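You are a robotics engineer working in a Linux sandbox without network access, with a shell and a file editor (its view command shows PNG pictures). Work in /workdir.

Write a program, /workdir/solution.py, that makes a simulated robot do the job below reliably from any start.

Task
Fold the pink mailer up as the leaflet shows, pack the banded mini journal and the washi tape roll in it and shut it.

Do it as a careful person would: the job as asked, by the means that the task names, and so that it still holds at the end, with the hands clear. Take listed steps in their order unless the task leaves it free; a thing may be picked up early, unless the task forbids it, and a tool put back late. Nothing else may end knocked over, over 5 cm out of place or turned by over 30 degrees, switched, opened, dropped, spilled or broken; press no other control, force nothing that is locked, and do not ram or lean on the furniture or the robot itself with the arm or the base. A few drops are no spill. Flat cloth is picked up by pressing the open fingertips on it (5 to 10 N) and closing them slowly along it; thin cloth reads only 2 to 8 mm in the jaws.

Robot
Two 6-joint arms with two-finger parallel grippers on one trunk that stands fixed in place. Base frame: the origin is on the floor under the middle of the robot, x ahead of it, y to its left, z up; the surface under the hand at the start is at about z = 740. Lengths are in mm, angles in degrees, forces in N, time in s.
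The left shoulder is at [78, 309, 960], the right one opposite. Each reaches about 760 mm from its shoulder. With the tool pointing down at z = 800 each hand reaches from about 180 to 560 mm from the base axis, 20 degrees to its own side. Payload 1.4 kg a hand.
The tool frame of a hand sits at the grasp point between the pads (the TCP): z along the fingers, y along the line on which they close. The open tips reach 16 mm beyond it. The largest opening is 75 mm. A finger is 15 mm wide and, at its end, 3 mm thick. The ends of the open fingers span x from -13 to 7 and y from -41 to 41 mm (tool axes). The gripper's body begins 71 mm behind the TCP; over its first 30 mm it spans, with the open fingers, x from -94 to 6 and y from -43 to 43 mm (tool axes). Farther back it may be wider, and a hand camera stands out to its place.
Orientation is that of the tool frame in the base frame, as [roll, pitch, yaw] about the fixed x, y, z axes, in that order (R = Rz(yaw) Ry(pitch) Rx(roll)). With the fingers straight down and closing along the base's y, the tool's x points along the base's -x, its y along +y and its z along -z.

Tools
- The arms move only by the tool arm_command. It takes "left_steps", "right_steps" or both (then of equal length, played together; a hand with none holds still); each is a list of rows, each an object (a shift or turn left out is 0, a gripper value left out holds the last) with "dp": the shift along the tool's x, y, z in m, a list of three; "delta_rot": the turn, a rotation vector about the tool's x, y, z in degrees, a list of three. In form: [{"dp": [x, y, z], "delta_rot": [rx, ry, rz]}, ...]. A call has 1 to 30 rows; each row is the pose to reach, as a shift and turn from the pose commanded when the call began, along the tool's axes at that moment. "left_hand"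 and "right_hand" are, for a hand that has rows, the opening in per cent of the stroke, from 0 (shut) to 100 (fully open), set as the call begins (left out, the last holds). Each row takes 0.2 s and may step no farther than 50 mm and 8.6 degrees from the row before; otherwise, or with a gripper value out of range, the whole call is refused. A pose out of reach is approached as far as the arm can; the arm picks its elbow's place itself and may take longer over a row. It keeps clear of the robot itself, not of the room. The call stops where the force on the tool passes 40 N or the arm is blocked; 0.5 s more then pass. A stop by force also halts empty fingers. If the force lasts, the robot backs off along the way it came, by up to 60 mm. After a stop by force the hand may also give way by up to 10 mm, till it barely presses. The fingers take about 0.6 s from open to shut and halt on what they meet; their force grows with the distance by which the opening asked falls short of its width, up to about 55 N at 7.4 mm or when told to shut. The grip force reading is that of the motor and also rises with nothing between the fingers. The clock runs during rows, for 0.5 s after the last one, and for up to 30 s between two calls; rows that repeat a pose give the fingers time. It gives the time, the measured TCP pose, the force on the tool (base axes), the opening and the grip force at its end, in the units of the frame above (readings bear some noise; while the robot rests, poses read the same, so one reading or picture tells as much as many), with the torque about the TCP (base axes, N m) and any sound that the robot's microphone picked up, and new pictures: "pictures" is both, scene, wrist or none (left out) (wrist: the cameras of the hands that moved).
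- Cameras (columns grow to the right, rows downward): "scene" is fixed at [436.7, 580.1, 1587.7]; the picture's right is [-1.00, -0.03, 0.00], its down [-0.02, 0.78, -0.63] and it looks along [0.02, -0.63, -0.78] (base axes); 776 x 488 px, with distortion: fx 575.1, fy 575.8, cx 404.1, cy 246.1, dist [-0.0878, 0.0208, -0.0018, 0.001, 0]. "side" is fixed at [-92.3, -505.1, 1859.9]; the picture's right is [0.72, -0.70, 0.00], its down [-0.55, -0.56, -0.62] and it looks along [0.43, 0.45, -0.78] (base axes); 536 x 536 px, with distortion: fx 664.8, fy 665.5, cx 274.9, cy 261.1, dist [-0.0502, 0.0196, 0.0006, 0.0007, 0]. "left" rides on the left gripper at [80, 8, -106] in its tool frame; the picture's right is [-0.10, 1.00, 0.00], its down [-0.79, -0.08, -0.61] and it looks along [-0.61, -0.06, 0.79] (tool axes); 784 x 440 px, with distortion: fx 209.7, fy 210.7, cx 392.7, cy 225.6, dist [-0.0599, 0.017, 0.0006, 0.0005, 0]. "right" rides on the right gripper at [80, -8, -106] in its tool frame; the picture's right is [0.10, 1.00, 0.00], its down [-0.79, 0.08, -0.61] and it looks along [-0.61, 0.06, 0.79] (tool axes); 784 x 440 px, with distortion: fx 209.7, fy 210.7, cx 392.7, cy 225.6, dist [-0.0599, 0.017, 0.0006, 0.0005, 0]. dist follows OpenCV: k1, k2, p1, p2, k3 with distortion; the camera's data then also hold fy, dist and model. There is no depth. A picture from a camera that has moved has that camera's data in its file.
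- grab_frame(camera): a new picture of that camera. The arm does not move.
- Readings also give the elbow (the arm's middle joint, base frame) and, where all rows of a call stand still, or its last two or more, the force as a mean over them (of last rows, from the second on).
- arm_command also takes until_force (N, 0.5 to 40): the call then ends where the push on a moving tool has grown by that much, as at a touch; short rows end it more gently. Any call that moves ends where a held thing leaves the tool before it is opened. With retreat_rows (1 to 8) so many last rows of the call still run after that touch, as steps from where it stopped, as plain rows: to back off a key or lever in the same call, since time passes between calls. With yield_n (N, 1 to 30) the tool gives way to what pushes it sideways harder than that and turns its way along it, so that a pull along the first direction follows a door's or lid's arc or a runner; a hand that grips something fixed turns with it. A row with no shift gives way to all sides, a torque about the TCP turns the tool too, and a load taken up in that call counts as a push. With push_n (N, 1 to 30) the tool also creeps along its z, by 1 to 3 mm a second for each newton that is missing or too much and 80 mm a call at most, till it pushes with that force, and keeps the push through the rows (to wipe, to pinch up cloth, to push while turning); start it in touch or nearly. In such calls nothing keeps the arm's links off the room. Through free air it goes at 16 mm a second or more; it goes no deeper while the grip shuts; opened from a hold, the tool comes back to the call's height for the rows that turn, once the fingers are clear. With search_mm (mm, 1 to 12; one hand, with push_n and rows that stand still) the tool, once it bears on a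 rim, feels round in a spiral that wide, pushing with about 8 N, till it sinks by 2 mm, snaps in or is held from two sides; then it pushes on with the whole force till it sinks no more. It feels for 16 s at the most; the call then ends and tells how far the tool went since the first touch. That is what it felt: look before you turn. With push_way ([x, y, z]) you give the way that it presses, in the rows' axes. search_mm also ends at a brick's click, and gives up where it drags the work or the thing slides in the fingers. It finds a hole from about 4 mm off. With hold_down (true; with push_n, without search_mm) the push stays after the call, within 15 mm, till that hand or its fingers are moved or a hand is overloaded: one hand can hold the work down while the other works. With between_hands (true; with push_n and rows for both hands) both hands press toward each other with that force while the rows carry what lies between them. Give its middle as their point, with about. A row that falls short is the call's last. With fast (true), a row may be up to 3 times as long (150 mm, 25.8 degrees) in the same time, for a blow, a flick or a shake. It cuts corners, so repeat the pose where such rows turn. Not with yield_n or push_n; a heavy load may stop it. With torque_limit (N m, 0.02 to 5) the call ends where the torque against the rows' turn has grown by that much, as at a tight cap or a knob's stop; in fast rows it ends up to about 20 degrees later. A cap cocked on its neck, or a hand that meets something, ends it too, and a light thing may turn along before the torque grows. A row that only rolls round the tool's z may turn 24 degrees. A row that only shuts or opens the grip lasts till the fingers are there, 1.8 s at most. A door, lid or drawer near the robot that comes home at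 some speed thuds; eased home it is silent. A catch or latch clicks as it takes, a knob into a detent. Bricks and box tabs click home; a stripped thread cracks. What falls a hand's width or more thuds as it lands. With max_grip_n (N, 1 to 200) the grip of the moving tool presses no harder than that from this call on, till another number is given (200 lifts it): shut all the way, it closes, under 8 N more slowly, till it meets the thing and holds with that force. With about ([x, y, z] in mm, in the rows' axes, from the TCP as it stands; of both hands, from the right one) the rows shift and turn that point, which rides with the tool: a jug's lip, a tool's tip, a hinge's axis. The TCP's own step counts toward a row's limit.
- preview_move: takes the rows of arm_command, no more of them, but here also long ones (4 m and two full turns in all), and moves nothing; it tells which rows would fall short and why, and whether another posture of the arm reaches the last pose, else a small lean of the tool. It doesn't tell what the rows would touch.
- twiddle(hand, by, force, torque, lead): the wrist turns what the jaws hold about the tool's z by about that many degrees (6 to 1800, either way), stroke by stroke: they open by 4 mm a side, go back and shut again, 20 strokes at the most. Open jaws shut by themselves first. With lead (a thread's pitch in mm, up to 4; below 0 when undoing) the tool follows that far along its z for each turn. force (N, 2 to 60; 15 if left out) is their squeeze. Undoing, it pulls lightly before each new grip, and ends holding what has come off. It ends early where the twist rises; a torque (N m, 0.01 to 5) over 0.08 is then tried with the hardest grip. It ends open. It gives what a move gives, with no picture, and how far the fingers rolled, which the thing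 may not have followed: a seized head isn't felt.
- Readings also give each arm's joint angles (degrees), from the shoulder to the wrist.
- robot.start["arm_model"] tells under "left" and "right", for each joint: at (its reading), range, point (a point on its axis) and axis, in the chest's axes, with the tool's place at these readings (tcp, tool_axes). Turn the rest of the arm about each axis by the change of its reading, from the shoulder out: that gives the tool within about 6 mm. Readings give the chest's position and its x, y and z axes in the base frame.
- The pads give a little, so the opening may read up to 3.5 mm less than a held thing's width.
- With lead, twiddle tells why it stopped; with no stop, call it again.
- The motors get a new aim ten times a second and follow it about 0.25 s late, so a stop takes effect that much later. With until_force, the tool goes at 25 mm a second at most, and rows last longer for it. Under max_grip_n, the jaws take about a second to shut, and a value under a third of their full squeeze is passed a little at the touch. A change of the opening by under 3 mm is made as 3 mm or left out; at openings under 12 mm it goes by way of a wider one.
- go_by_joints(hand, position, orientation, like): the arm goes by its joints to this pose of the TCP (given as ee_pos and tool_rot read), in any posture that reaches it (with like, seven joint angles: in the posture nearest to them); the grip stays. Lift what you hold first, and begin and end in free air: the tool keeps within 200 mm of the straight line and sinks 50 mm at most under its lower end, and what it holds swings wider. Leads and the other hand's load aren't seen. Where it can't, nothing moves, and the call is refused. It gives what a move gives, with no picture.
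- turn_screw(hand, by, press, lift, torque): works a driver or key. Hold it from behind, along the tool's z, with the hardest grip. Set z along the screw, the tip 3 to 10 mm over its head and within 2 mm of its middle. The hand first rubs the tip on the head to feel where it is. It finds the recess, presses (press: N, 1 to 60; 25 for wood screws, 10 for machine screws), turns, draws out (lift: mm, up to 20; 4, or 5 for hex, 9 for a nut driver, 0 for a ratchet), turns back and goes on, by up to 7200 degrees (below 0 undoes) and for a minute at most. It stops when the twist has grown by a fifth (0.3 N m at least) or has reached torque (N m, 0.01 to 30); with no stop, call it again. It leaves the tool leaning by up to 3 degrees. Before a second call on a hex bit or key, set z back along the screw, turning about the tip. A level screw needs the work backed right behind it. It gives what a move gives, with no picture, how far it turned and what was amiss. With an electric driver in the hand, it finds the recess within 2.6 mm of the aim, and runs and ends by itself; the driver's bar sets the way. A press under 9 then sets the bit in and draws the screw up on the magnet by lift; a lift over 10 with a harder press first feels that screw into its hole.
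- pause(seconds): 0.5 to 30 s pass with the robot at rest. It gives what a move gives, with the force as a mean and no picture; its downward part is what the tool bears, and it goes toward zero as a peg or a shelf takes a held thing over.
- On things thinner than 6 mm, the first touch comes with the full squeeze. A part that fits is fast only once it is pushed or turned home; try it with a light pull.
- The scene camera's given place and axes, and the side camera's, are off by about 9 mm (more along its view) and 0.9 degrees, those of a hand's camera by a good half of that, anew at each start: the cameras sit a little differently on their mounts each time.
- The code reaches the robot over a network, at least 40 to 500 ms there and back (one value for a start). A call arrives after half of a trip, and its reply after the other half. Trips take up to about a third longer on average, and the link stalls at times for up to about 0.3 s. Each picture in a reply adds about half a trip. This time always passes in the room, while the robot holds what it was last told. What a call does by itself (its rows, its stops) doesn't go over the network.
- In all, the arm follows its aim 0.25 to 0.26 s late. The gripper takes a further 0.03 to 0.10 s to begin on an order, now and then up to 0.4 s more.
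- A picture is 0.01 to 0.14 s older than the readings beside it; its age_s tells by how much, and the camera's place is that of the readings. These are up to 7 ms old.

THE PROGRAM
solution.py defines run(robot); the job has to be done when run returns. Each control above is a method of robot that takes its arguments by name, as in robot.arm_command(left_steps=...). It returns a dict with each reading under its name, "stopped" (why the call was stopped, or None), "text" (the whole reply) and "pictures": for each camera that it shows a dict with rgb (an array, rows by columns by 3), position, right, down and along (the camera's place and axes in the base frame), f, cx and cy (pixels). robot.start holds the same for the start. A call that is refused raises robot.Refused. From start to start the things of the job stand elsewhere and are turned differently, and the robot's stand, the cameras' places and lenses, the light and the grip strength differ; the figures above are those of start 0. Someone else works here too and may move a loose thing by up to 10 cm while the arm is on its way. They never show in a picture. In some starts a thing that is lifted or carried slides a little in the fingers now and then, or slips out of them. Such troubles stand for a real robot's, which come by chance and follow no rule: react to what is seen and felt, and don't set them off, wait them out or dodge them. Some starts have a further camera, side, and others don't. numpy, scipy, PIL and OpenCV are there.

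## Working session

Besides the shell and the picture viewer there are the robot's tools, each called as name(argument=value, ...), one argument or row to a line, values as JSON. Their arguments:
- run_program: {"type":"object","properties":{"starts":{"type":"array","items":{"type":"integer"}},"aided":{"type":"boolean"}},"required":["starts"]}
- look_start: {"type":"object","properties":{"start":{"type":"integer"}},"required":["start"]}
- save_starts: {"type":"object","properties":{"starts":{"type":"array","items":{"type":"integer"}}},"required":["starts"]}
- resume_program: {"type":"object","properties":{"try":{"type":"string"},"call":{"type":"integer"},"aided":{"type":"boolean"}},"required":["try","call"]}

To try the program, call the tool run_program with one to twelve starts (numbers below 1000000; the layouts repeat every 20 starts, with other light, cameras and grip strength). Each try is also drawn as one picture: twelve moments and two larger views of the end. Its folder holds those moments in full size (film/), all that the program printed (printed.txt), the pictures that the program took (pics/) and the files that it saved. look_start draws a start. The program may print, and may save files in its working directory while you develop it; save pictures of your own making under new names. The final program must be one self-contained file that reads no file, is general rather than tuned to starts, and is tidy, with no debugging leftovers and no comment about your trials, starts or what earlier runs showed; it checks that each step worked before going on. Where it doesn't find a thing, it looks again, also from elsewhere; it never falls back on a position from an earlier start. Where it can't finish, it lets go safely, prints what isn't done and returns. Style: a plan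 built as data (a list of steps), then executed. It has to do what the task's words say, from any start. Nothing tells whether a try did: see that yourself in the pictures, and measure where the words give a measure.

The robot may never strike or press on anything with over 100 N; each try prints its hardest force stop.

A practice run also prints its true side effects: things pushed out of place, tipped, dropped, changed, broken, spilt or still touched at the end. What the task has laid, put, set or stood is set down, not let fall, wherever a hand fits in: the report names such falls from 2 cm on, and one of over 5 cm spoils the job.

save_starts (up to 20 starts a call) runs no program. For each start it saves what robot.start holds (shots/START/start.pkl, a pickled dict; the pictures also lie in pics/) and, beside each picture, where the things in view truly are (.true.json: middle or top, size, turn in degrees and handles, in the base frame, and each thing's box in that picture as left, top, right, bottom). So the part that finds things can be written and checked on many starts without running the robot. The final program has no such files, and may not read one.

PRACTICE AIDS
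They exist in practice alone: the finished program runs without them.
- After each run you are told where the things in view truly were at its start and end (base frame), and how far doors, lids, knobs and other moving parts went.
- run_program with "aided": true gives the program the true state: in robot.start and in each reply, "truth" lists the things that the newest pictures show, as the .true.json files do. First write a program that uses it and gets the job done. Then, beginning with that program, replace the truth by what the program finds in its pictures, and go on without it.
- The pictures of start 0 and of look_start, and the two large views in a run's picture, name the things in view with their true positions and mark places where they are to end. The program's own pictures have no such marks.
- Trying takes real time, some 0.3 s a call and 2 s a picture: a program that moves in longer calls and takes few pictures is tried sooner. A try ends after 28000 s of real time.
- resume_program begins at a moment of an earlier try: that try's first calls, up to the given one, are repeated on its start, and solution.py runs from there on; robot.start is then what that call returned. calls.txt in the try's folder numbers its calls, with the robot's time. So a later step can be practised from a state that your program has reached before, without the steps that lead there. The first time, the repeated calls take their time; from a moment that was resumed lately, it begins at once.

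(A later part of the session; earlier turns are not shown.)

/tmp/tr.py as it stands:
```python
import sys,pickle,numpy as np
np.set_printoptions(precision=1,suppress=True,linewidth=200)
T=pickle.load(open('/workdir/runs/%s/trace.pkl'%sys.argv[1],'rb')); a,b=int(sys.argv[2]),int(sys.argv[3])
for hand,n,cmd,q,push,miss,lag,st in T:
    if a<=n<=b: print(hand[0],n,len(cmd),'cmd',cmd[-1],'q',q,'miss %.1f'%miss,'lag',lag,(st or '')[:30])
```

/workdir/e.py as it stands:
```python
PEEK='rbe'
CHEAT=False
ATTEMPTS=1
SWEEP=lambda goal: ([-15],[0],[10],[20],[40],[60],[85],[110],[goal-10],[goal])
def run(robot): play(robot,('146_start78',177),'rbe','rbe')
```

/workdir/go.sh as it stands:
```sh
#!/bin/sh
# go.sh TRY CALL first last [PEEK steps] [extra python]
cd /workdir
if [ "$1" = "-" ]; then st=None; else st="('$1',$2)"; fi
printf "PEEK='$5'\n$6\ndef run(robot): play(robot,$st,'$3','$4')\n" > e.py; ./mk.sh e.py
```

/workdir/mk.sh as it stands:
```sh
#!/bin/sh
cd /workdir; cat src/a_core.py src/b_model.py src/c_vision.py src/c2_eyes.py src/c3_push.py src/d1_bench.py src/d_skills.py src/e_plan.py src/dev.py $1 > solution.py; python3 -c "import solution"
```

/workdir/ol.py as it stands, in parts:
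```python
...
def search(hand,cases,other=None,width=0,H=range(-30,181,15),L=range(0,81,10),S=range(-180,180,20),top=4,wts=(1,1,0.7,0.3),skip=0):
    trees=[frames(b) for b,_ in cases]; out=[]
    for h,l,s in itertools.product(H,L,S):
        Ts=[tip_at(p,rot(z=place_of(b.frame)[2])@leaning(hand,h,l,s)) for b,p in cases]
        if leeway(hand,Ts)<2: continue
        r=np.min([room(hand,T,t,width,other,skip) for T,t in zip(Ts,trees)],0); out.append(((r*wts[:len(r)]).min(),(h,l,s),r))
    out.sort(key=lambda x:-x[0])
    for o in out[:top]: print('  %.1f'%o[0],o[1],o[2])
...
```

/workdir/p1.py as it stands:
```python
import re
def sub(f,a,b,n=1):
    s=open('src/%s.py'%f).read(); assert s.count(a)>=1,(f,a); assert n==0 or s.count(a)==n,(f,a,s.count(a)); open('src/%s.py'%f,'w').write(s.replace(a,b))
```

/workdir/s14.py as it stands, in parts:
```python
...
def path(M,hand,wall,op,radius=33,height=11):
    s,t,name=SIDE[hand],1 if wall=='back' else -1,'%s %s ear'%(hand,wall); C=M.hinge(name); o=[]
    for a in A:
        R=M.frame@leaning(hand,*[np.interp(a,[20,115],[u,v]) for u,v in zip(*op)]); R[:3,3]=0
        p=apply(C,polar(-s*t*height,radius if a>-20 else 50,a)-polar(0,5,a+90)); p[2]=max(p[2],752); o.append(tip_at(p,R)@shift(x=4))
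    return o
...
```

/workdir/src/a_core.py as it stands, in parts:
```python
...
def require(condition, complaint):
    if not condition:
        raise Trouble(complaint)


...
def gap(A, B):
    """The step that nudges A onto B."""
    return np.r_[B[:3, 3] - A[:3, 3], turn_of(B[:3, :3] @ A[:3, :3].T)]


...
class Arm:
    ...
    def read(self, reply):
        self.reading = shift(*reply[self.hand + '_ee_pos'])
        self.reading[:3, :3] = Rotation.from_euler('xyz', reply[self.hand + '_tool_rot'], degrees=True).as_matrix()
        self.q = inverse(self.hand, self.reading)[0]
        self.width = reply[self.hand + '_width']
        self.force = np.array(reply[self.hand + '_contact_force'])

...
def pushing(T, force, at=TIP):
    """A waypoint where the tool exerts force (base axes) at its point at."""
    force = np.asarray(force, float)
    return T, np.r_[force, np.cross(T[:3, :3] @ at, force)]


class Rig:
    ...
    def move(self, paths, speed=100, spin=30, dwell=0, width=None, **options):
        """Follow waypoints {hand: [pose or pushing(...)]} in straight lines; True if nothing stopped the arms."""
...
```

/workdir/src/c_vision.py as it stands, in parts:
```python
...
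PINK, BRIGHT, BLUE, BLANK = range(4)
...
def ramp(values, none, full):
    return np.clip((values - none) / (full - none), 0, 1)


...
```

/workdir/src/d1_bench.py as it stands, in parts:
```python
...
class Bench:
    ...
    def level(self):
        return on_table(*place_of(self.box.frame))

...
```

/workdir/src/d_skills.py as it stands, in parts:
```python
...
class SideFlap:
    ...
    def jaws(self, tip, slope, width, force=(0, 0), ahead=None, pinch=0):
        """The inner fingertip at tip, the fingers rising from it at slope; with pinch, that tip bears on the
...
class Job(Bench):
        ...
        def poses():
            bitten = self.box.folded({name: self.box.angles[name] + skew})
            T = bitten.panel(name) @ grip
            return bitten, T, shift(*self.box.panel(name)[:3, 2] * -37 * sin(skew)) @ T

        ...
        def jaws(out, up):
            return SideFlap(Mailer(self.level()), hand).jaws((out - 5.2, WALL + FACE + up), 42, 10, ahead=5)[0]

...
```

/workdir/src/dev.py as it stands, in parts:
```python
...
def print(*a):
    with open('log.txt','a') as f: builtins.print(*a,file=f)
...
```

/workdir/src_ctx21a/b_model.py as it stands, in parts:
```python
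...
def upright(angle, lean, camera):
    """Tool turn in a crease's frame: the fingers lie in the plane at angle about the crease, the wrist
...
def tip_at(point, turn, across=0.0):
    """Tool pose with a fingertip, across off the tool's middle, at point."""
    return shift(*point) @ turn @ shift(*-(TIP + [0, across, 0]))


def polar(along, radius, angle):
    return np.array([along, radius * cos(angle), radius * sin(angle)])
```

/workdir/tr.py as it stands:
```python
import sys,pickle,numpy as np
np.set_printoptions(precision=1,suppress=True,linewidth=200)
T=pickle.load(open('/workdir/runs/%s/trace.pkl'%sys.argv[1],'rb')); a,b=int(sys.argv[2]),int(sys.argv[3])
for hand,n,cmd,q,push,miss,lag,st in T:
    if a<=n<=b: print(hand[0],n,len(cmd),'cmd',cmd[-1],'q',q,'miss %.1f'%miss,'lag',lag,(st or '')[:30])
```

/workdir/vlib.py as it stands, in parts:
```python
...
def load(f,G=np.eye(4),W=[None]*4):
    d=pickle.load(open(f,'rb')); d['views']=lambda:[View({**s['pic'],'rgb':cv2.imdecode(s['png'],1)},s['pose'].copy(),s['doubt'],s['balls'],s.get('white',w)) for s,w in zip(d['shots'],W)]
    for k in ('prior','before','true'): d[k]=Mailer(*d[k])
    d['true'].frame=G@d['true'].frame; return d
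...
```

```bash
cd /workdir && python3 - <<'E'
from p1 import sub
sub('c_vision', "ramp(tones[..., BRIGHT], -1.2, -0.9)\n", "ramp(tones[..., BRIGHT], -1.45, -1.1)\n")
sub('d_skills', "require(score > 0.35, 'the %s is no longer there' % name)", "require(score > 0, 'the %s is no longer there' % name)")
sub('a_core', """        require(self.move({hand: path[1:] + poses[-1:]}, speed=200, spin=36, width=width), 'the %s arm was stopped on its way' % hand)
""", """        unhindered = self.move({hand: path[1:] + poses[-1:]}, speed=200, spin=36, width=width)
        require(unhindered or np.linalg.norm(gap(self[hand].pose, goal)) < 15, 'the %s arm was stopped on its way' % hand)
""")
E
for s in 146_start73 146_start75 146_start80 146_start89; do n=$(grep -a 'MARK.* shut' runs/$s/log.txt | head -1 | awk '{print $2}'); python3 tr.py $s $((n-12)) $n | grep '^r' | cut -c1-120 | tail -6;  grep -a ' down' runs/$s/log.txt | tail -4| cut -c1-100; done
```

```text
r 738 2 cmd [ 51.2  31.5 129.6 -35.3  84.2 -55.5] q [ 51.3  30.2 129.3 -37.1  83.5 -55.6] miss 4.4 lag [ 0.4 -0.4 -0.3 -
r 739 2 cmd [ 50.1  29.6 126.  -22.5  76.2 -49.6] q [ 49.9  28.8 125.3 -26.7  78.  -50.7] miss 2.6 lag [ 0.3 -0.1 -0.2 -
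r 740 3 cmd [ 45.8  30.9 115.5  -2.4  64.7 -42.5] q [ 45.3  29.1 114.7  -7.6  66.8 -43.9] miss 10.7 lag [ 0.3 -0.1 -0.2 
r 741 3 cmd [ 43.   35.2 107.3   8.4  57.2 -39.3] q [ 42.9  33.6 107.1   4.8  57.6 -40.2] miss 6.5 lag [ 0.3 -0.1 -0.2 -
r 742 7 cmd [ 42.8  38.2 109.4  10.9  59.3 -38.7] q [ 42.7  34.4 107.2   4.8  57.4 -40. ] miss 5.0 lag [ 0. -0. -0. -0. 
r 744 12 cmd [ 42.7  28.4 102.8  13.2  56.6 -40.2] q [ 42.8  28.9 103.2  12.7  56.8 -40.1] miss 5.9 lag [ 0. -0. -0. -0.
  739 down 71 | err [ 0.7  2.2 -1.1] F [-0.7  0.1 -0.3] w 44.6
  740 down 75 | err [1.  9.6 4.5] F [-0.1  0.8  3.6] w 56.2
  741 down 84 | err [ 3.7 -1.8 -5.1] F [-2.1  1.3  1.4] w 62.3
  742 down | err [ 4.6 -1.9 -0.7] F [ 1.5 -1.1 12. ] w 61.9
r 699 2 cmd [ 50.9  32.9 128.2 -33.6  85.5 -55.3] q [ 50.9  31.7 127.8 -34.2  84.4 -55. ] miss 5.9 lag [ 0.5 -0.6 -0.2 -
r 700 2 cmd [ 49.7  31.2 124.5 -19.9  77.2 -49.4] q [ 49.5  30.5 123.8 -23.6  79.  -50.6] miss 3.7 lag [ 0.3 -0.2 -0.1 -
r 701 3 cmd [ 45.6  32.7 113.6   0.5  66.  -42.4] q [ 45.   31.3 112.3  -3.5  67.6 -43.8] miss 11.6 lag [ 0.3 -0.2 -0.1 
r 702 2 cmd [ 43.   37.1 105.   11.7  58.7 -39.3] q [ 42.8  35.8 104.4   8.3  59.2 -40.2] miss 5.8 lag [ 0.3 -0.2 -0.1 -
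r 703 7 cmd [ 42.7  40.1 106.9  14.4  60.4 -38.6] q [ 42.6  36.3 104.8   7.8  58.9 -39.8] miss 3.7 lag [ 0. -0. -0. -0. 
r 705 12 cmd [ 42.7  30.5 100.6  17.1  57.7 -40. ] q [ 42.6  31.1 100.6  17.   57.9 -40. ] miss 5.3 lag [ 0. -0. -0. -0.
  700 down 71 | err [ 1.3  3.3 -0.7] F [0.1 1.1 1.8] w 44.2
  701 down 75 | err [ 1.5 11.   3.4] F [ 1.1 -0.5  3.1] w 57.1
  702 down 84 | err [ 2.   2.5 -4.8] F [ 2.4 -3.2  3.6] w 62.0
  703 down | err [2.1 2.5 1.7] F [ 1.1 -0.4 11.9] w 61.7
r 677 2 cmd [ 52.5  31.3 130.6 -38.4  85.5 -51.2] q [ 52.8  30.2 130.1 -39.9  85.1 -51. ] miss 2.2 lag [ 0.5 -0.3  0.  -
r 678 2 cmd [ 51.3  29.2 126.9 -25.3  77.5 -45.2] q [ 50.7  28.6 126.1 -29.5  78.9 -46.4] miss 4.0 lag [ 0.3 -0.1  0.  -
r 679 3 cmd [ 46.8  30.3 116.7  -5.5  65.7 -38. ] q [ 46.3  28.6 115.9 -10.8  67.7 -39.4] miss 11.3 lag [ 0.3 -0.1  0.  
r 680 2 cmd [ 43.9  34.4 108.9   5.   58.  -34.7] q [ 44.   33.  108.3   1.6  58.7 -35.8] miss 6.8 lag [ 0.3 -0.1  0.  -
r 681 7 cmd [ 43.7  37.5 110.8   8.1  60.1 -34.1] q [ 43.9  33.6 108.3   1.7  58.6 -35.3] miss 3.7 lag [ 0. -0.  0. -0. 
r 683 13 cmd [ 43.7  27.6 104.2  10.1  57.5 -35.6] q [ 43.5  28.  104.6   9.7  57.6 -35.6] miss 5.3 lag [ 0. -0.  0. -0.
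  678 down 71 | err [ 1.2  3.7 -1.1] F [-0.1  1.3  0.8] w 44.4
  679 down 75 | err [ 0.6 10.4  4.3] F [ 1.6 -1.   4.1] w 56.6
  680 down 84 | err [ 3.1 -1.8 -5.7] F [ 2.5 -3.8  4.6] w 61.7
  681 down | err [ 3.  -2.   0.9] F [ 0.3 -0.9 13.7] w 61.4
r 719 2 cmd [ 51.3  33.  128.2 -33.7  83.5 -55.8] q [ 51.5  32.  127.4 -35.1  82.7 -55.5] miss 3.7 lag [ 0.5 -0.4  0.4 -
r 720 2 cmd [ 50.2  31.2 124.1 -20.   75.4 -50. ] q [ 49.8  30.7 123.2 -24.3  76.7 -51.1] miss 3.6 lag [ 0.3 -0.2  0.2 -
r 721 3 cmd [ 46.1  32.8 113.2   0.4  64.2 -43.1] q [ 45.7  31.2 112.3  -4.6  66.1 -44.1] miss 9.2 lag [ 0.3 -0.2  0.2 -
r 722 3 cmd [ 43.5  37.2 104.6  11.7  56.9 -40. ] q [ 43.4  35.9 103.9   8.3  57.  -41.1] miss 5.8 lag [ 0.3 -0.2  0.2 -
r 723 7 cmd [ 43.3  40.3 106.3  14.2  59.  -39.3] q [ 43.4  36.4 103.9   8.4  57.2 -40.8] miss 2.7 lag [ 0. -0.  0. -0. 
r 725 12 cmd [ 43.2  30.6  99.9  16.8  56.1 -40.8] q [ 43.3  31.1 100.1  16.5  56.3 -40.6] miss 5.1 lag [ 0. -0.  0. -0.
  720 down 71 | err [ 1.1  3.  -1.8] F [-0.8  0.2  0.9] w 44.5
  721 down 75 | err [0.9 8.8 2.4] F [1.7 0.3 2.8] w 55.9
  722 down 84 | err [ 1.9 -0.9 -5.4] F [ 1.9 -1.4  2.5] w 61.9
  723 down | err [ 2.1 -0.1  1.7] F [ 0.2 -0.3  9.4] w 61.8
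```

```bash
cd /workdir && cat > t4.py <<'E'
import sys,pickle,glob,re,numpy as np
np.set_printoptions(precision=0,suppress=True,linewidth=200)
for d in sorted(glob.glob('/workdir/runs/146_start*'))+sorted(glob.glob('/workdir/runs/140_start*'))[:5]:
    try: T=pickle.load(open(d+'/trace.pkl','rb'))
    except Exception: continue
    log=open(d+'/log.txt').read()
    marks=[(int(m.group(1)),m.group(2)) for m in re.finditer(r'MARK (\d+) (?:TROUBLE )?(\w+)',log)]
    for hand,n,cmd,q,push,miss,lag,st in T:
        step=next((s for k,s in marks if k>=n),'?')
        if step=='shut' and min(c[2] for c in cmd)<26:
            m=re.search(r'\n  %d (.*)'%n,log); print(d[-11:],n,len(cmd),cmd[-1],q,'%.0f'%miss,m and m.group(1)[:70])
E
python3 t4.py
```

```text
146_start73 721 18 [ 34.  52.  42.  63.  46. -46.] [ 33.  51.  44.  63.  46. -46.] 4 None
146_start89 702 18 [ 34.  62.  24.  75.  46. -47.] [ 34.  62.  24.  75.  46. -47.] 2 None
146_start99 755 17 [ 34.  67.  14.  79.  46. -44.] [ 34.  64.  20.  76.  46. -44.] 3 None
146_start99 760 3 [ 34.  68.  16.  76.  46. -43.] [ 34.  66.  20.  74.  46. -44.] 2 None
146_start99 761 1 [ 34.  68.  17.  76.  46. -43.] [ 34.  66.  19.  74.  46. -44.] 1 None
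146_start99 762 1 [ 34.  67.  18.  75.  46. -43.] [ 34.  68.  15.  76.  46. -44.] 2 None
146_start99 763 1 [ 34.  65.  22.  72.  46. -43.] [ 34.  68.  16.  76.  46. -43.] 2 None
140_start64 686 17 [ 33.  56.  34.  68.  45. -43.] [ 33.  56.  34.  68.  45. -44.] 6 None
```

```bash
cd /workdir && python3 - <<'E'
from p1 import sub
sub('d_skills', """        def jaws(point, tilt, across, force):
            return pushing(self.level() @ tip_at(point, upright(90 + tilt, 46, 1), across),""", """        def jaws(point, tilt, across, force, lean=46):
            return pushing(self.level() @ tip_at(point, upright(90 + tilt, lean, 1), across),""")
sub('d_skills', """            return jaws(point, tilt, width / 2, -polar(0, on_flap, lid + flap) - polar(0, behind, lid)), width
""", """            force = -polar(0, on_flap, lid + flap) - polar(0, behind, lid)
            return jaws(point, tilt, width / 2, force, np.interp(lid, (8, 33), (54, 46))), width
""")
E
cp -r src src_ctx22a; ./go.sh - 0 survey end "" "CHEAT=False"
```

```text
(no output)
```

run_program(
  starts=[78,81,83,84,85,86,87,88,90,91,93,94],
  aided=true,
)

```text
start 78: the program ran to its end; ended at 1296 s after 717 calls; force stops 0; side effects: none; picture: runs/148_start78/film.png
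truly, at the start (base frame, mm): pink mailer middle [335.0, 160.0, 741.0], turned -117.0 degrees; banded mini journal middle [419.0, -138.0, 752.0], turned 116.0 degrees; pink mailer inside top [338.0, 158.0, 743.0], turned -117.0 degrees; washi tape roll middle [507.0, -102.0, 752.0], turned -68.0 degrees; pink mailer right inner wall middle [252.0, -1.0, 741.0], turned to -0.0 degrees (shut 90.0, open 0.0); pink mailer right wall top middle [266.0, 27.0, 741.0], turned to -0.0 degrees (shut 90.0, open 0.0); pink mailer right back ear middle [356.0, 28.0, 741.0], turned to 0.0 degrees (shut 90.0, open 0.0); pink mailer right outer wall middle [281.0, 55.0, 741.0], turned to -0.0 degrees (shut 90.0, open 0.0); order board middle [456.0, -123.0, 742.0], turned 112.0 degrees; pink mailer right lid wing middle [432.0, -1.0, 741.0], turned to 0.0 degrees (shut 90.0, open 0.0); pink mailer front wall middle [264.0, 196.0, 741.0], turned to 0.0 degrees (shut 90.0, open 0.0); pink mailer right front ear middle [215.0, 101.0, 741.0], turned to -0.0 degrees (shut 90.0, open 0.0); pink mailer left front ear middle [314.0, 291.0, 741.0], turned to -0.0 degrees (shut 90.0, open 0.0); pink mailer left outer wall middle [389.0, 264.0, 741.0], turned to -0.0 degrees (shut 90.0, open 0.0); pink mailer back wall middle [406.0, 123.0, 741.0], turned to -0.0 degrees (shut 90.0, open 0.0); pink mailer left wall top middle [404.0, 293.0, 741.0], turned to -0.0 degrees (shut 90.0, open 0.0)
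truly, at the end (base frame, mm): pink mailer middle [395.0, 89.0, 741.0], turned -91.0 degrees; pink mailer lid middle [395.0, 89.0, 797.0], turned to 91.5 degrees (shut 90.0, open 0.0); pink mailer right wall top middle [394.0, 3.0, 799.0], turned to 92.7 degrees (shut 90.0, open 0.0); pink mailer front wall middle [343.0, 89.0, 770.0], turned to 89.3 degrees (shut 90.0, open 0.0); pink mailer tuck flap middle [346.0, 89.0, 769.0], turned to 88.1 degrees (shut 90.0, open 0.0); pink mailer right lid wing middle [395.0, 13.0, 776.0], turned to 93.9 degrees (shut 90.0, open 0.0); pink mailer right front ear middle [364.0, 4.0, 769.0], turned to 89.4 degrees (shut 90.0, open 0.0); pink mailer right inner wall middle [394.0, 7.0, 771.0], turned to 86.6 degrees (shut 90.0, open 0.0); pink mailer right outer wall middle [394.0, 0.0, 771.0], turned to 89.5 degrees (shut 90.0, open 0.0); pink mailer back wall middle [446.0, 88.0, 771.0], turned to 91.2 degrees (shut 90.0, open 0.0); pink mailer left wall top middle [396.0, 174.0, 799.0], turned to 94.1 degrees (shut 90.0, open 0.0); pink mailer left lid wing middle [397.0, 166.0, 776.0], turned to 88.9 degrees (shut 90.0, open 0.0); pink mailer left inner wall middle [396.0, 170.0, 771.0], turned to 85.2 degrees (shut 90.0, open 0.0); pink mailer left outer wall middle [396.0, 177.0, 771.0], turned to 89.5 degrees (shut 90.0, open 0.0); order board middle [456.0, -123.0, 742.0], turned 112.0 degrees; mailer leaflet middle [730.0, 220.0, 873.0], turned -73.0 degrees
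truly, parts that move: pink mailer right inner wall turns from 90 (shut) to 0 (open) degrees: -0 at the start, -0 to 111.4 on the way, 86.6 at the end; pink mailer right wall top turns from 90 (shut) to 0 (open) degrees: -0 at the start, -0 to 94.1 on the way, 92.7 at the end; pink mailer right back ear turns from 90 (shut) to 0 (open) degrees: 0 at the start, -18.7 to 146.1 on the way, 89.4 at the end; pink mailer right outer wall turns from 90 (shut) to 0 (open) degrees: -0 at the start, -0.1 to 91.1 on the way, 89.5 at the end; pink mailer right lid wing turns from 90 (shut) to 0 (open) degrees: 0 at the start, -1.5 to 157 on the way, 93.9 at the end; pink mailer front wall turns from 90 (shut) to 0 (open) degrees: 0 at the start, 0 to 143.2 on the way, 89.3 at the end; pink mailer right front ear turns from 90 (shut) to 0 (open) degrees: -0 at the start, -17 to 144 on the way, 89.4 at the end; pink mailer left front ear turns from 90 (shut) to 0 (open) degrees: -0 at the start, -19.5 to 143.1 on the way, 89.4 at the end
done [] 0 cheats 2 clicks 1140s

start 81: the program ran to its end; ended at 1839 s after 964 calls; force stops 0; side effects: none; picture: runs/148_start81/film.png
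truly, at the start (base frame, mm): pink mailer middle [373.0, 236.0, 741.0], turned -127.0 degrees; banded mini journal middle [391.0, -110.0, 752.0], turned 63.0 degrees; pink mailer inside top [377.0, 234.0, 743.0], turned -127.0 degrees; washi tape roll middle [473.0, -158.0, 752.0], turned -121.0 degrees; pink mailer front wall middle [309.0, 285.0, 741.0], turned to 0.0 degrees (shut 90.0, open 0.0); pink mailer left front ear middle [375.0, 370.0, 741.0], turned to -0.0 degrees (shut 90.0, open 0.0); pink mailer left outer wall middle [444.0, 330.0, 741.0], turned to -0.0 degrees (shut 90.0, open 0.0); pink mailer back wall middle [438.0, 188.0, 741.0], turned to -0.0 degrees (shut 90.0, open 0.0); pink mailer right front ear middle [246.0, 198.0, 741.0], turned to -0.0 degrees (shut 90.0, open 0.0); pink mailer right outer wall middle [303.0, 142.0, 741.0], turned to -0.0 degrees (shut 90.0, open 0.0); pink mailer left wall top middle [463.0, 356.0, 741.0], turned to -0.0 degrees (shut 90.0, open 0.0); pink mailer left back ear middle [501.0, 275.0, 741.0], turned to 0.0 degrees (shut 90.0, open 0.0); pink mailer right wall top middle [283.0, 117.0, 741.0], turned to -0.0 degrees (shut 90.0, open 0.0); pink mailer right back ear middle [372.0, 103.0, 741.0], turned to 0.0 degrees (shut 90.0, open 0.0); pink mailer left inner wall middle [482.0, 381.0, 741.0], turned to -0.0 degrees (shut 90.0, open 0.0); pink mailer right inner wall middle [264.0, 91.0, 741.0], turned to 0.0 degrees (shut 90.0, open 0.0)
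truly, at the end (base frame, mm): pink mailer middle [403.0, 89.0, 741.0], turned -91.0 degrees; pink mailer lid middle [404.0, 89.0, 797.0], turned to 91.3 degrees (shut 90.0, open 0.0); pink mailer right wall top middle [402.0, 4.0, 799.0], turned to 91.5 degrees (shut 90.0, open 0.0); pink mailer front wall middle [352.0, 89.0, 770.0], turned to 89.3 degrees (shut 90.0, open 0.0); pink mailer tuck flap middle [355.0, 89.0, 770.0], turned to 88.2 degrees (shut 90.0, open 0.0); pink mailer right lid wing middle [404.0, 13.0, 776.0], turned to 92.3 degrees (shut 90.0, open 0.0); pink mailer right front ear middle [373.0, 4.0, 769.0], turned to 89.4 degrees (shut 90.0, open 0.0); pink mailer right inner wall middle [402.0, 7.0, 771.0], turned to 87.8 degrees (shut 90.0, open 0.0); pink mailer right outer wall middle [402.0, 0.0, 771.0], turned to 89.5 degrees (shut 90.0, open 0.0); pink mailer back wall middle [454.0, 88.0, 771.0], turned to 91.2 degrees (shut 90.0, open 0.0); pink mailer left wall top middle [404.0, 174.0, 799.0], turned to 94.6 degrees (shut 90.0, open 0.0); pink mailer left lid wing middle [405.0, 166.0, 776.0], turned to 88.9 degrees (shut 90.0, open 0.0); pink mailer left inner wall middle [404.0, 170.0, 771.0], turned to 84.7 degrees (shut 90.0, open 0.0); pink mailer left outer wall middle [405.0, 177.0, 771.0], turned to 89.5 degrees (shut 90.0, open 0.0); order board middle [425.0, -130.0, 742.0], turned 59.0 degrees; mailer leaflet middle [764.0, 236.0, 873.0], turned -80.0 degrees
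truly, parts that move: pink mailer front wall turns from 90 (shut) to 0 (open) degrees: 0 at the start, 0 to 143.1 on the way, 89.3 at the end; pink mailer left front ear turns from 90 (shut) to 0 (open) degrees: -0 at the start, -19.2 to 143.2 on the way, 89.4 at the end; pink mailer left outer wall turns from 90 (shut) to 0 (open) degrees: -0 at the start, -5.5 to 90.4 on the way, 89.5 at the end; pink mailer back wall turns from 90 (shut) to 0 (open) degrees: -0 at the start, -0.5 to 92.7 on the way, 91.2 at the end; pink mailer right front ear turns from 90 (shut) to 0 (open) degrees: -0 at the start, -16.7 to 135.9 on the way, 89.4 at the end; pink mailer right outer wall turns from 90 (shut) to 0 (open) degrees: -0 at the start, -0.3 to 90.7 on the way, 89.5 at the end; pink mailer left wall top turns from 90 (shut) to 0 (open) degrees: -0 at the start, -0 to 98.1 on the way, 94.6 at the end; pink mailer left back ear turns from 90 (shut) to 0 (open) degrees: 0 at the start, -20.5 to 142.4 on the way, 89.6 at the end
done ['roll', 'roll', 'roll'] 0 cheats 2 clicks 1508s

start 83: the program ran to its end; ended at 1177 s after 707 calls; force stops 0; side effects: none; picture: runs/148_start83/film.png
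truly, at the start (base frame, mm): pink mailer middle [379.0, -17.0, 741.0], turned -102.0 degrees; banded mini journal middle [346.0, -327.0, 752.0], turned 100.0 degrees; pink mailer inside top [383.0, -18.0, 743.0], turned -102.0 degrees; washi tape roll middle [440.0, -317.0, 752.0], turned -84.0 degrees; pink mailer front wall middle [301.0, -1.0, 741.0], turned to 0.0 degrees (shut 90.0, open 0.0); pink mailer right front ear middle [280.0, -106.0, 741.0], turned to -0.0 degrees (shut 90.0, open 0.0); pink mailer left front ear middle [324.0, 104.0, 741.0], turned to -0.0 degrees (shut 90.0, open 0.0); pink mailer right outer wall middle [355.0, -132.0, 741.0], turned to -0.0 degrees (shut 90.0, open 0.0); pink mailer left outer wall middle [403.0, 98.0, 741.0], turned to -0.0 degrees (shut 90.0, open 0.0); pink mailer right wall top middle [348.0, -164.0, 741.0], turned to -0.0 degrees (shut 90.0, open 0.0); pink mailer left wall top middle [410.0, 130.0, 741.0], turned to -0.0 degrees (shut 90.0, open 0.0); pink mailer back wall middle [458.0, -34.0, 741.0], turned to -0.0 degrees (shut 90.0, open 0.0); pink mailer right inner wall middle [342.0, -195.0, 741.0], turned to -0.0 degrees (shut 90.0, open 0.0); pink mailer left inner wall middle [417.0, 160.0, 741.0], turned to -0.0 degrees (shut 90.0, open 0.0); pink mailer right back ear middle [435.0, -138.0, 741.0], turned to 0.0 degrees (shut 90.0, open 0.0); pink mailer left back ear middle [479.0, 72.0, 741.0], turned to 0.0 degrees (shut 90.0, open 0.0)
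truly, at the end (base frame, mm): pink mailer middle [405.0, 96.0, 741.0], turned -88.0 degrees; pink mailer lid middle [405.0, 96.0, 797.0], turned to 91.5 degrees (shut 90.0, open 0.0); pink mailer right wall top middle [408.0, 11.0, 799.0], turned to 93.1 degrees (shut 90.0, open 0.0); pink mailer front wall middle [353.0, 95.0, 770.0], turned to 89.3 degrees (shut 90.0, open 0.0); pink mailer tuck flap middle [356.0, 95.0, 769.0], turned to 88.0 degrees (shut 90.0, open 0.0); pink mailer right lid wing middle [408.0, 20.0, 776.0], turned to 91.6 degrees (shut 90.0, open 0.0); pink mailer right front ear middle [378.0, 10.0, 769.0], turned to 89.4 degrees (shut 90.0, open 0.0); pink mailer right inner wall middle [407.0, 15.0, 771.0], turned to 86.2 degrees (shut 90.0, open 0.0); pink mailer right outer wall middle [408.0, 8.0, 771.0], turned to 89.5 degrees (shut 90.0, open 0.0); pink mailer back wall middle [456.0, 98.0, 771.0], turned to 91.2 degrees (shut 90.0, open 0.0); pink mailer left wall top middle [402.0, 182.0, 799.0], turned to 93.9 degrees (shut 90.0, open 0.0); pink mailer left lid wing middle [403.0, 174.0, 776.0], turned to 89.0 degrees (shut 90.0, open 0.0); pink mailer left inner wall middle [402.0, 178.0, 771.0], turned to 85.3 degrees (shut 90.0, open 0.0); pink mailer left outer wall middle [402.0, 185.0, 771.0], turned to 89.5 degrees (shut 90.0, open 0.0); order board middle [386.0, -323.0, 742.0], turned 96.0 degrees; mailer leaflet middle [786.0, 46.0, 873.0], turned -96.0 degrees
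truly, parts that move: pink mailer front wall turns from 90 (shut) to 0 (open) degrees: 0 at the start, 0 to 142.4 on the way, 89.3 at the end; pink mailer right front ear turns from 90 (shut) to 0 (open) degrees: -0 at the start, -15.3 to 136.9 on the way, 89.4 at the end; pink mailer left front ear turns from 90 (shut) to 0 (open) degrees: -0 at the start, -17.6 to 144.9 on the way, 89.4 at the end; pink mailer right outer wall turns from 90 (shut) to 0 (open) degrees: -0 at the start, -0.1 to 90.4 on the way, 89.5 at the end; pink mailer left outer wall turns from 90 (shut) to 0 (open) degrees: -0 at the start, -2.6 to 90.4 on the way, 89.5 at the end; pink mailer right wall top turns from 90 (shut) to 0 (open) degrees: -0 at the start, -0 to 94.5 on the way, 93.1 at the end; pink mailer left wall top turns from 90 (shut) to 0 (open) degrees: -0 at the start, -0 to 99.1 on the way, 93.9 at the end; pink mailer back wall turns from 90 (shut) to 0 (open) degrees: -0 at the start, -0.2 to 91.3 on the way, 91.2 at the end
done [] 0 cheats 2 clicks 1078s

start 84: the program ran to its end; ended at 1122 s after 751 calls; force stops 0; side effects: none; picture: runs/148_start84/film.png
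truly, at the start (base frame, mm): pink mailer middle [291.0, 91.0, 741.0], turned -105.0 degrees; banded mini journal middle [354.0, -211.0, 752.0], turned 8.0 degrees; pink mailer inside top [295.0, 90.0, 743.0], turned -105.0 degrees; washi tape roll middle [361.0, -305.0, 752.0], turned -176.0 degrees; pink mailer back wall middle [369.0, 71.0, 741.0], turned to -0.0 degrees (shut 90.0, open 0.0); order board middle [357.0, -251.0, 742.0], turned 4.0 degrees; pink mailer left outer wall middle [321.0, 205.0, 741.0], turned to -0.0 degrees (shut 90.0, open 0.0); pink mailer left back ear middle [395.0, 175.0, 741.0], turned to 0.0 degrees (shut 90.0, open 0.0); pink mailer front wall middle [214.0, 112.0, 741.0], turned to 0.0 degrees (shut 90.0, open 0.0); pink mailer left wall top middle [329.0, 236.0, 741.0], turned to -0.0 degrees (shut 90.0, open 0.0); pink mailer left front ear middle [242.0, 215.0, 741.0], turned to -0.0 degrees (shut 90.0, open 0.0); pink mailer lid middle [445.0, 51.0, 741.0], turned to -0.0 degrees (shut 90.0, open 0.0); pink mailer right inner wall middle [245.0, -84.0, 741.0], turned to -0.0 degrees (shut 90.0, open 0.0); pink mailer right outer wall middle [261.0, -22.0, 741.0], turned to -0.0 degrees (shut 90.0, open 0.0); pink mailer right back ear middle [340.0, -33.0, 741.0], turned to 0.0 degrees (shut 90.0, open 0.0); pink mailer right lid wing middle [421.0, -44.0, 741.0], turned to 0.0 degrees (shut 90.0, open 0.0)
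truly, at the end (base frame, mm): pink mailer middle [400.0, 92.0, 741.0], turned -91.0 degrees; pink mailer lid middle [401.0, 92.0, 797.0], turned to 91.5 degrees (shut 90.0, open 0.0); pink mailer right wall top middle [398.0, 6.0, 800.0], turned to 78.1 degrees (shut 90.0, open 0.0); pink mailer front wall middle [348.0, 93.0, 770.0], turned to 89.3 degrees (shut 90.0, open 0.0); pink mailer tuck flap middle [351.0, 93.0, 769.0], turned to 88.0 degrees (shut 90.0, open 0.0); pink mailer right lid wing middle [399.0, 15.0, 776.0], turned to 91.4 degrees (shut 90.0, open 0.0); pink mailer right front ear middle [369.0, 7.0, 769.0], turned to 89.5 degrees (shut 90.0, open 0.0); pink mailer right inner wall middle [398.0, 10.0, 773.0], turned to 101.1 degrees (shut 90.0, open 0.0); pink mailer right outer wall middle [398.0, 3.0, 771.0], turned to 89.6 degrees (shut 90.0, open 0.0); pink mailer back wall middle [451.0, 90.0, 771.0], turned to 91.2 degrees (shut 90.0, open 0.0); pink mailer left wall top middle [402.0, 177.0, 799.0], turned to 93.7 degrees (shut 90.0, open 0.0); pink mailer left lid wing middle [403.0, 169.0, 776.0], turned to 88.9 degrees (shut 90.0, open 0.0); pink mailer left inner wall middle [402.0, 173.0, 771.0], turned to 85.6 degrees (shut 90.0, open 0.0); pink mailer left outer wall middle [402.0, 180.0, 771.0], turned to 89.5 degrees (shut 90.0, open 0.0); order board middle [357.0, -251.0, 742.0], turned 4.0 degrees; mailer leaflet middle [717.0, 126.0, 873.0], turned -92.0 degrees
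truly, parts that move: pink mailer back wall turns from 90 (shut) to 0 (open) degrees: -0 at the start, -0.6 to 143.8 on the way, 91.2 at the end; pink mailer left outer wall turns from 90 (shut) to 0 (open) degrees: -0 at the start, -4.8 to 90.4 on the way, 89.5 at the end; pink mailer left back ear turns from 90 (shut) to 0 (open) degrees: 0 at the start, -20.8 to 146 on the way, 89.7 at the end; pink mailer front wall turns from 90 (shut) to 0 (open) degrees: 0 at the start, 0 to 143.2 on the way, 89.3 at the end; pink mailer left wall top turns from 90 (shut) to 0 (open) degrees: -0 at the start, -0.1 to 99.3 on the way, 93.7 at the end; pink mailer left front ear turns from 90 (shut) to 0 (open) degrees: -0 at the start, -19.5 to 143.3 on the way, 89.4 at the end; pink mailer lid turns from 90 (shut) to 0 (open) degrees: -0 at the start, -11.8 to 91.5 on the way, 91.5 at the end; pink mailer right inner wall turns from 90 (shut) to 0 (open) degrees: -0 at the start, -0 to 111.4 on the way, 101.1 at the end
done [] 0 cheats 2 clicks 1114s

start 85: the program ran to its end; ended at 1167 s after 743 calls; force stops 0; side effects: none; picture: runs/148_start85/film.png
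truly, at the start (base frame, mm): pink mailer middle [305.0, 217.0, 741.0], turned -126.0 degrees; banded mini journal middle [369.0, -140.0, 752.0], turned -81.0 degrees; pink mailer inside top [308.0, 215.0, 743.0], turned -126.0 degrees; washi tape roll middle [275.0, -148.0, 752.0], turned 95.0 degrees; pink mailer front wall middle [240.0, 264.0, 741.0], turned to 0.0 degrees (shut 90.0, open 0.0); pink mailer left outer wall middle [374.0, 312.0, 741.0], turned to -0.0 degrees (shut 90.0, open 0.0); pink mailer right back ear middle [306.0, 84.0, 741.0], turned to 0.0 degrees (shut 90.0, open 0.0); order board middle [329.0, -143.0, 742.0], turned -85.0 degrees; pink mailer right inner wall middle [199.0, 70.0, 741.0], turned to -0.0 degrees (shut 90.0, open 0.0); pink mailer back wall middle [371.0, 170.0, 741.0], turned to -0.0 degrees (shut 90.0, open 0.0); pink mailer right lid wing middle [377.0, 44.0, 741.0], turned to 0.0 degrees (shut 90.0, open 0.0); pink mailer left front ear middle [304.0, 351.0, 741.0], turned to -0.0 degrees (shut 90.0, open 0.0); pink mailer right wall top middle [217.0, 96.0, 741.0], turned to -0.0 degrees (shut 90.0, open 0.0); pink mailer left back ear middle [432.0, 258.0, 741.0], turned to 0.0 degrees (shut 90.0, open 0.0); pink mailer left wall top middle [393.0, 339.0, 741.0], turned to -0.0 degrees (shut 90.0, open 0.0); pink mailer right outer wall middle [236.0, 122.0, 741.0], turned to -0.0 degrees (shut 90.0, open 0.0)
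truly, at the end (base frame, mm): pink mailer lid middle [403.0, 94.0, 797.0], turned to 91.5 degrees (shut 90.0, open 0.0); pink mailer right wall top middle [401.0, 9.0, 799.0], turned to 92.6 degrees (shut 90.0, open 0.0); pink mailer front wall middle [350.0, 95.0, 770.0], turned to 89.3 degrees (shut 90.0, open 0.0); pink mailer tuck flap middle [353.0, 95.0, 769.0], turned to 88.0 degrees (shut 90.0, open 0.0); pink mailer right lid wing middle [402.0, 18.0, 776.0], turned to 91.7 degrees (shut 90.0, open 0.0); pink mailer right front ear middle [372.0, 9.0, 769.0], turned to 89.4 degrees (shut 90.0, open 0.0); pink mailer right inner wall middle [401.0, 13.0, 771.0], turned to 86.6 degrees (shut 90.0, open 0.0); pink mailer right outer wall middle [401.0, 6.0, 771.0], turned to 89.5 degrees (shut 90.0, open 0.0); pink mailer back wall middle [453.0, 94.0, 771.0], turned to 91.2 degrees (shut 90.0, open 0.0); pink mailer left wall top middle [403.0, 179.0, 799.0], turned to 93.8 degrees (shut 90.0, open 0.0); pink mailer left lid wing middle [404.0, 172.0, 776.0], turned to 88.9 degrees (shut 90.0, open 0.0); pink mailer left inner wall middle [403.0, 176.0, 771.0], turned to 85.5 degrees (shut 90.0, open 0.0); pink mailer left outer wall middle [403.0, 183.0, 771.0], turned to 89.5 degrees (shut 90.0, open 0.0); order board middle [330.0, -143.0, 742.0], turned -85.0 degrees; mailer leaflet middle [681.0, 200.0, 873.0], turned -94.0 degrees
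truly, parts that move: pink mailer front wall turns from 90 (shut) to 0 (open) degrees: 0 at the start, 0 to 142.6 on the way, 89.3 at the end; pink mailer left outer wall turns from 90 (shut) to 0 (open) degrees: -0 at the start, -3.4 to 90.4 on the way, 89.5 at the end; pink mailer right back ear turns from 90 (shut) to 0 (open) degrees: 0 at the start, -20.1 to 142.5 on the way, 89.4 at the end; pink mailer right inner wall turns from 90 (shut) to 0 (open) degrees: -0 at the start, -0 to 112 on the way, 86.6 at the end; pink mailer back wall turns from 90 (shut) to 0 (open) degrees: -0 at the start, -0.6 to 91.3 on the way, 91.2 at the end; pink mailer right lid wing turns from 90 (shut) to 0 (open) degrees: 0 at the start, -3.9 to 153.5 on the way, 91.7 at the end; pink mailer left front ear turns from 90 (shut) to 0 (open) degrees: -0 at the start, -17.9 to 144 on the way, 89.4 at the end; pink mailer right wall top turns from 90 (shut) to 0 (open) degrees: -0 at the start, -0 to 95.3 on the way, 92.6 at the end
done [] 0 cheats 2 clicks 1140s

start 86: the program ran to its end; ended at 1320 s after 737 calls; force stops 0; side effects: none; picture: runs/148_start86/film.png
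truly, at the start (base frame, mm): pink mailer middle [235.0, 214.0, 741.0], turned -99.0 degrees; banded mini journal middle [289.0, -144.0, 752.0], turned 150.0 degrees; pink mailer inside top [239.0, 214.0, 743.0], turned -99.0 degrees; washi tape roll middle [342.0, -66.0, 752.0], turned -34.0 degrees; order board middle [311.0, -111.0, 742.0], turned 146.0 degrees; pink mailer back wall middle [315.0, 202.0, 741.0], turned to -0.0 degrees (shut 90.0, open 0.0); pink mailer right inner wall middle [208.0, 35.0, 741.0], turned to -0.0 degrees (shut 90.0, open 0.0); pink mailer left back ear middle [329.0, 309.0, 741.0], turned to 0.0 degrees (shut 90.0, open 0.0); pink mailer lid middle [393.0, 191.0, 741.0], turned to -0.0 degrees (shut 90.0, open 0.0); pink mailer right wall top middle [213.0, 66.0, 741.0], turned to -0.0 degrees (shut 90.0, open 0.0); pink mailer left lid wing middle [408.0, 288.0, 741.0], turned to 0.0 degrees (shut 90.0, open 0.0); pink mailer left outer wall middle [253.0, 331.0, 741.0], turned to -0.0 degrees (shut 90.0, open 0.0); pink mailer right back ear middle [297.0, 96.0, 741.0], turned to 0.0 degrees (shut 90.0, open 0.0); pink mailer right outer wall middle [218.0, 98.0, 741.0], turned to -0.0 degrees (shut 90.0, open 0.0); pink mailer left wall top middle [257.0, 363.0, 741.0], turned to -0.0 degrees (shut 90.0, open 0.0); pink mailer right lid wing middle [378.0, 94.0, 741.0], turned to 0.0 degrees (shut 90.0, open 0.0)
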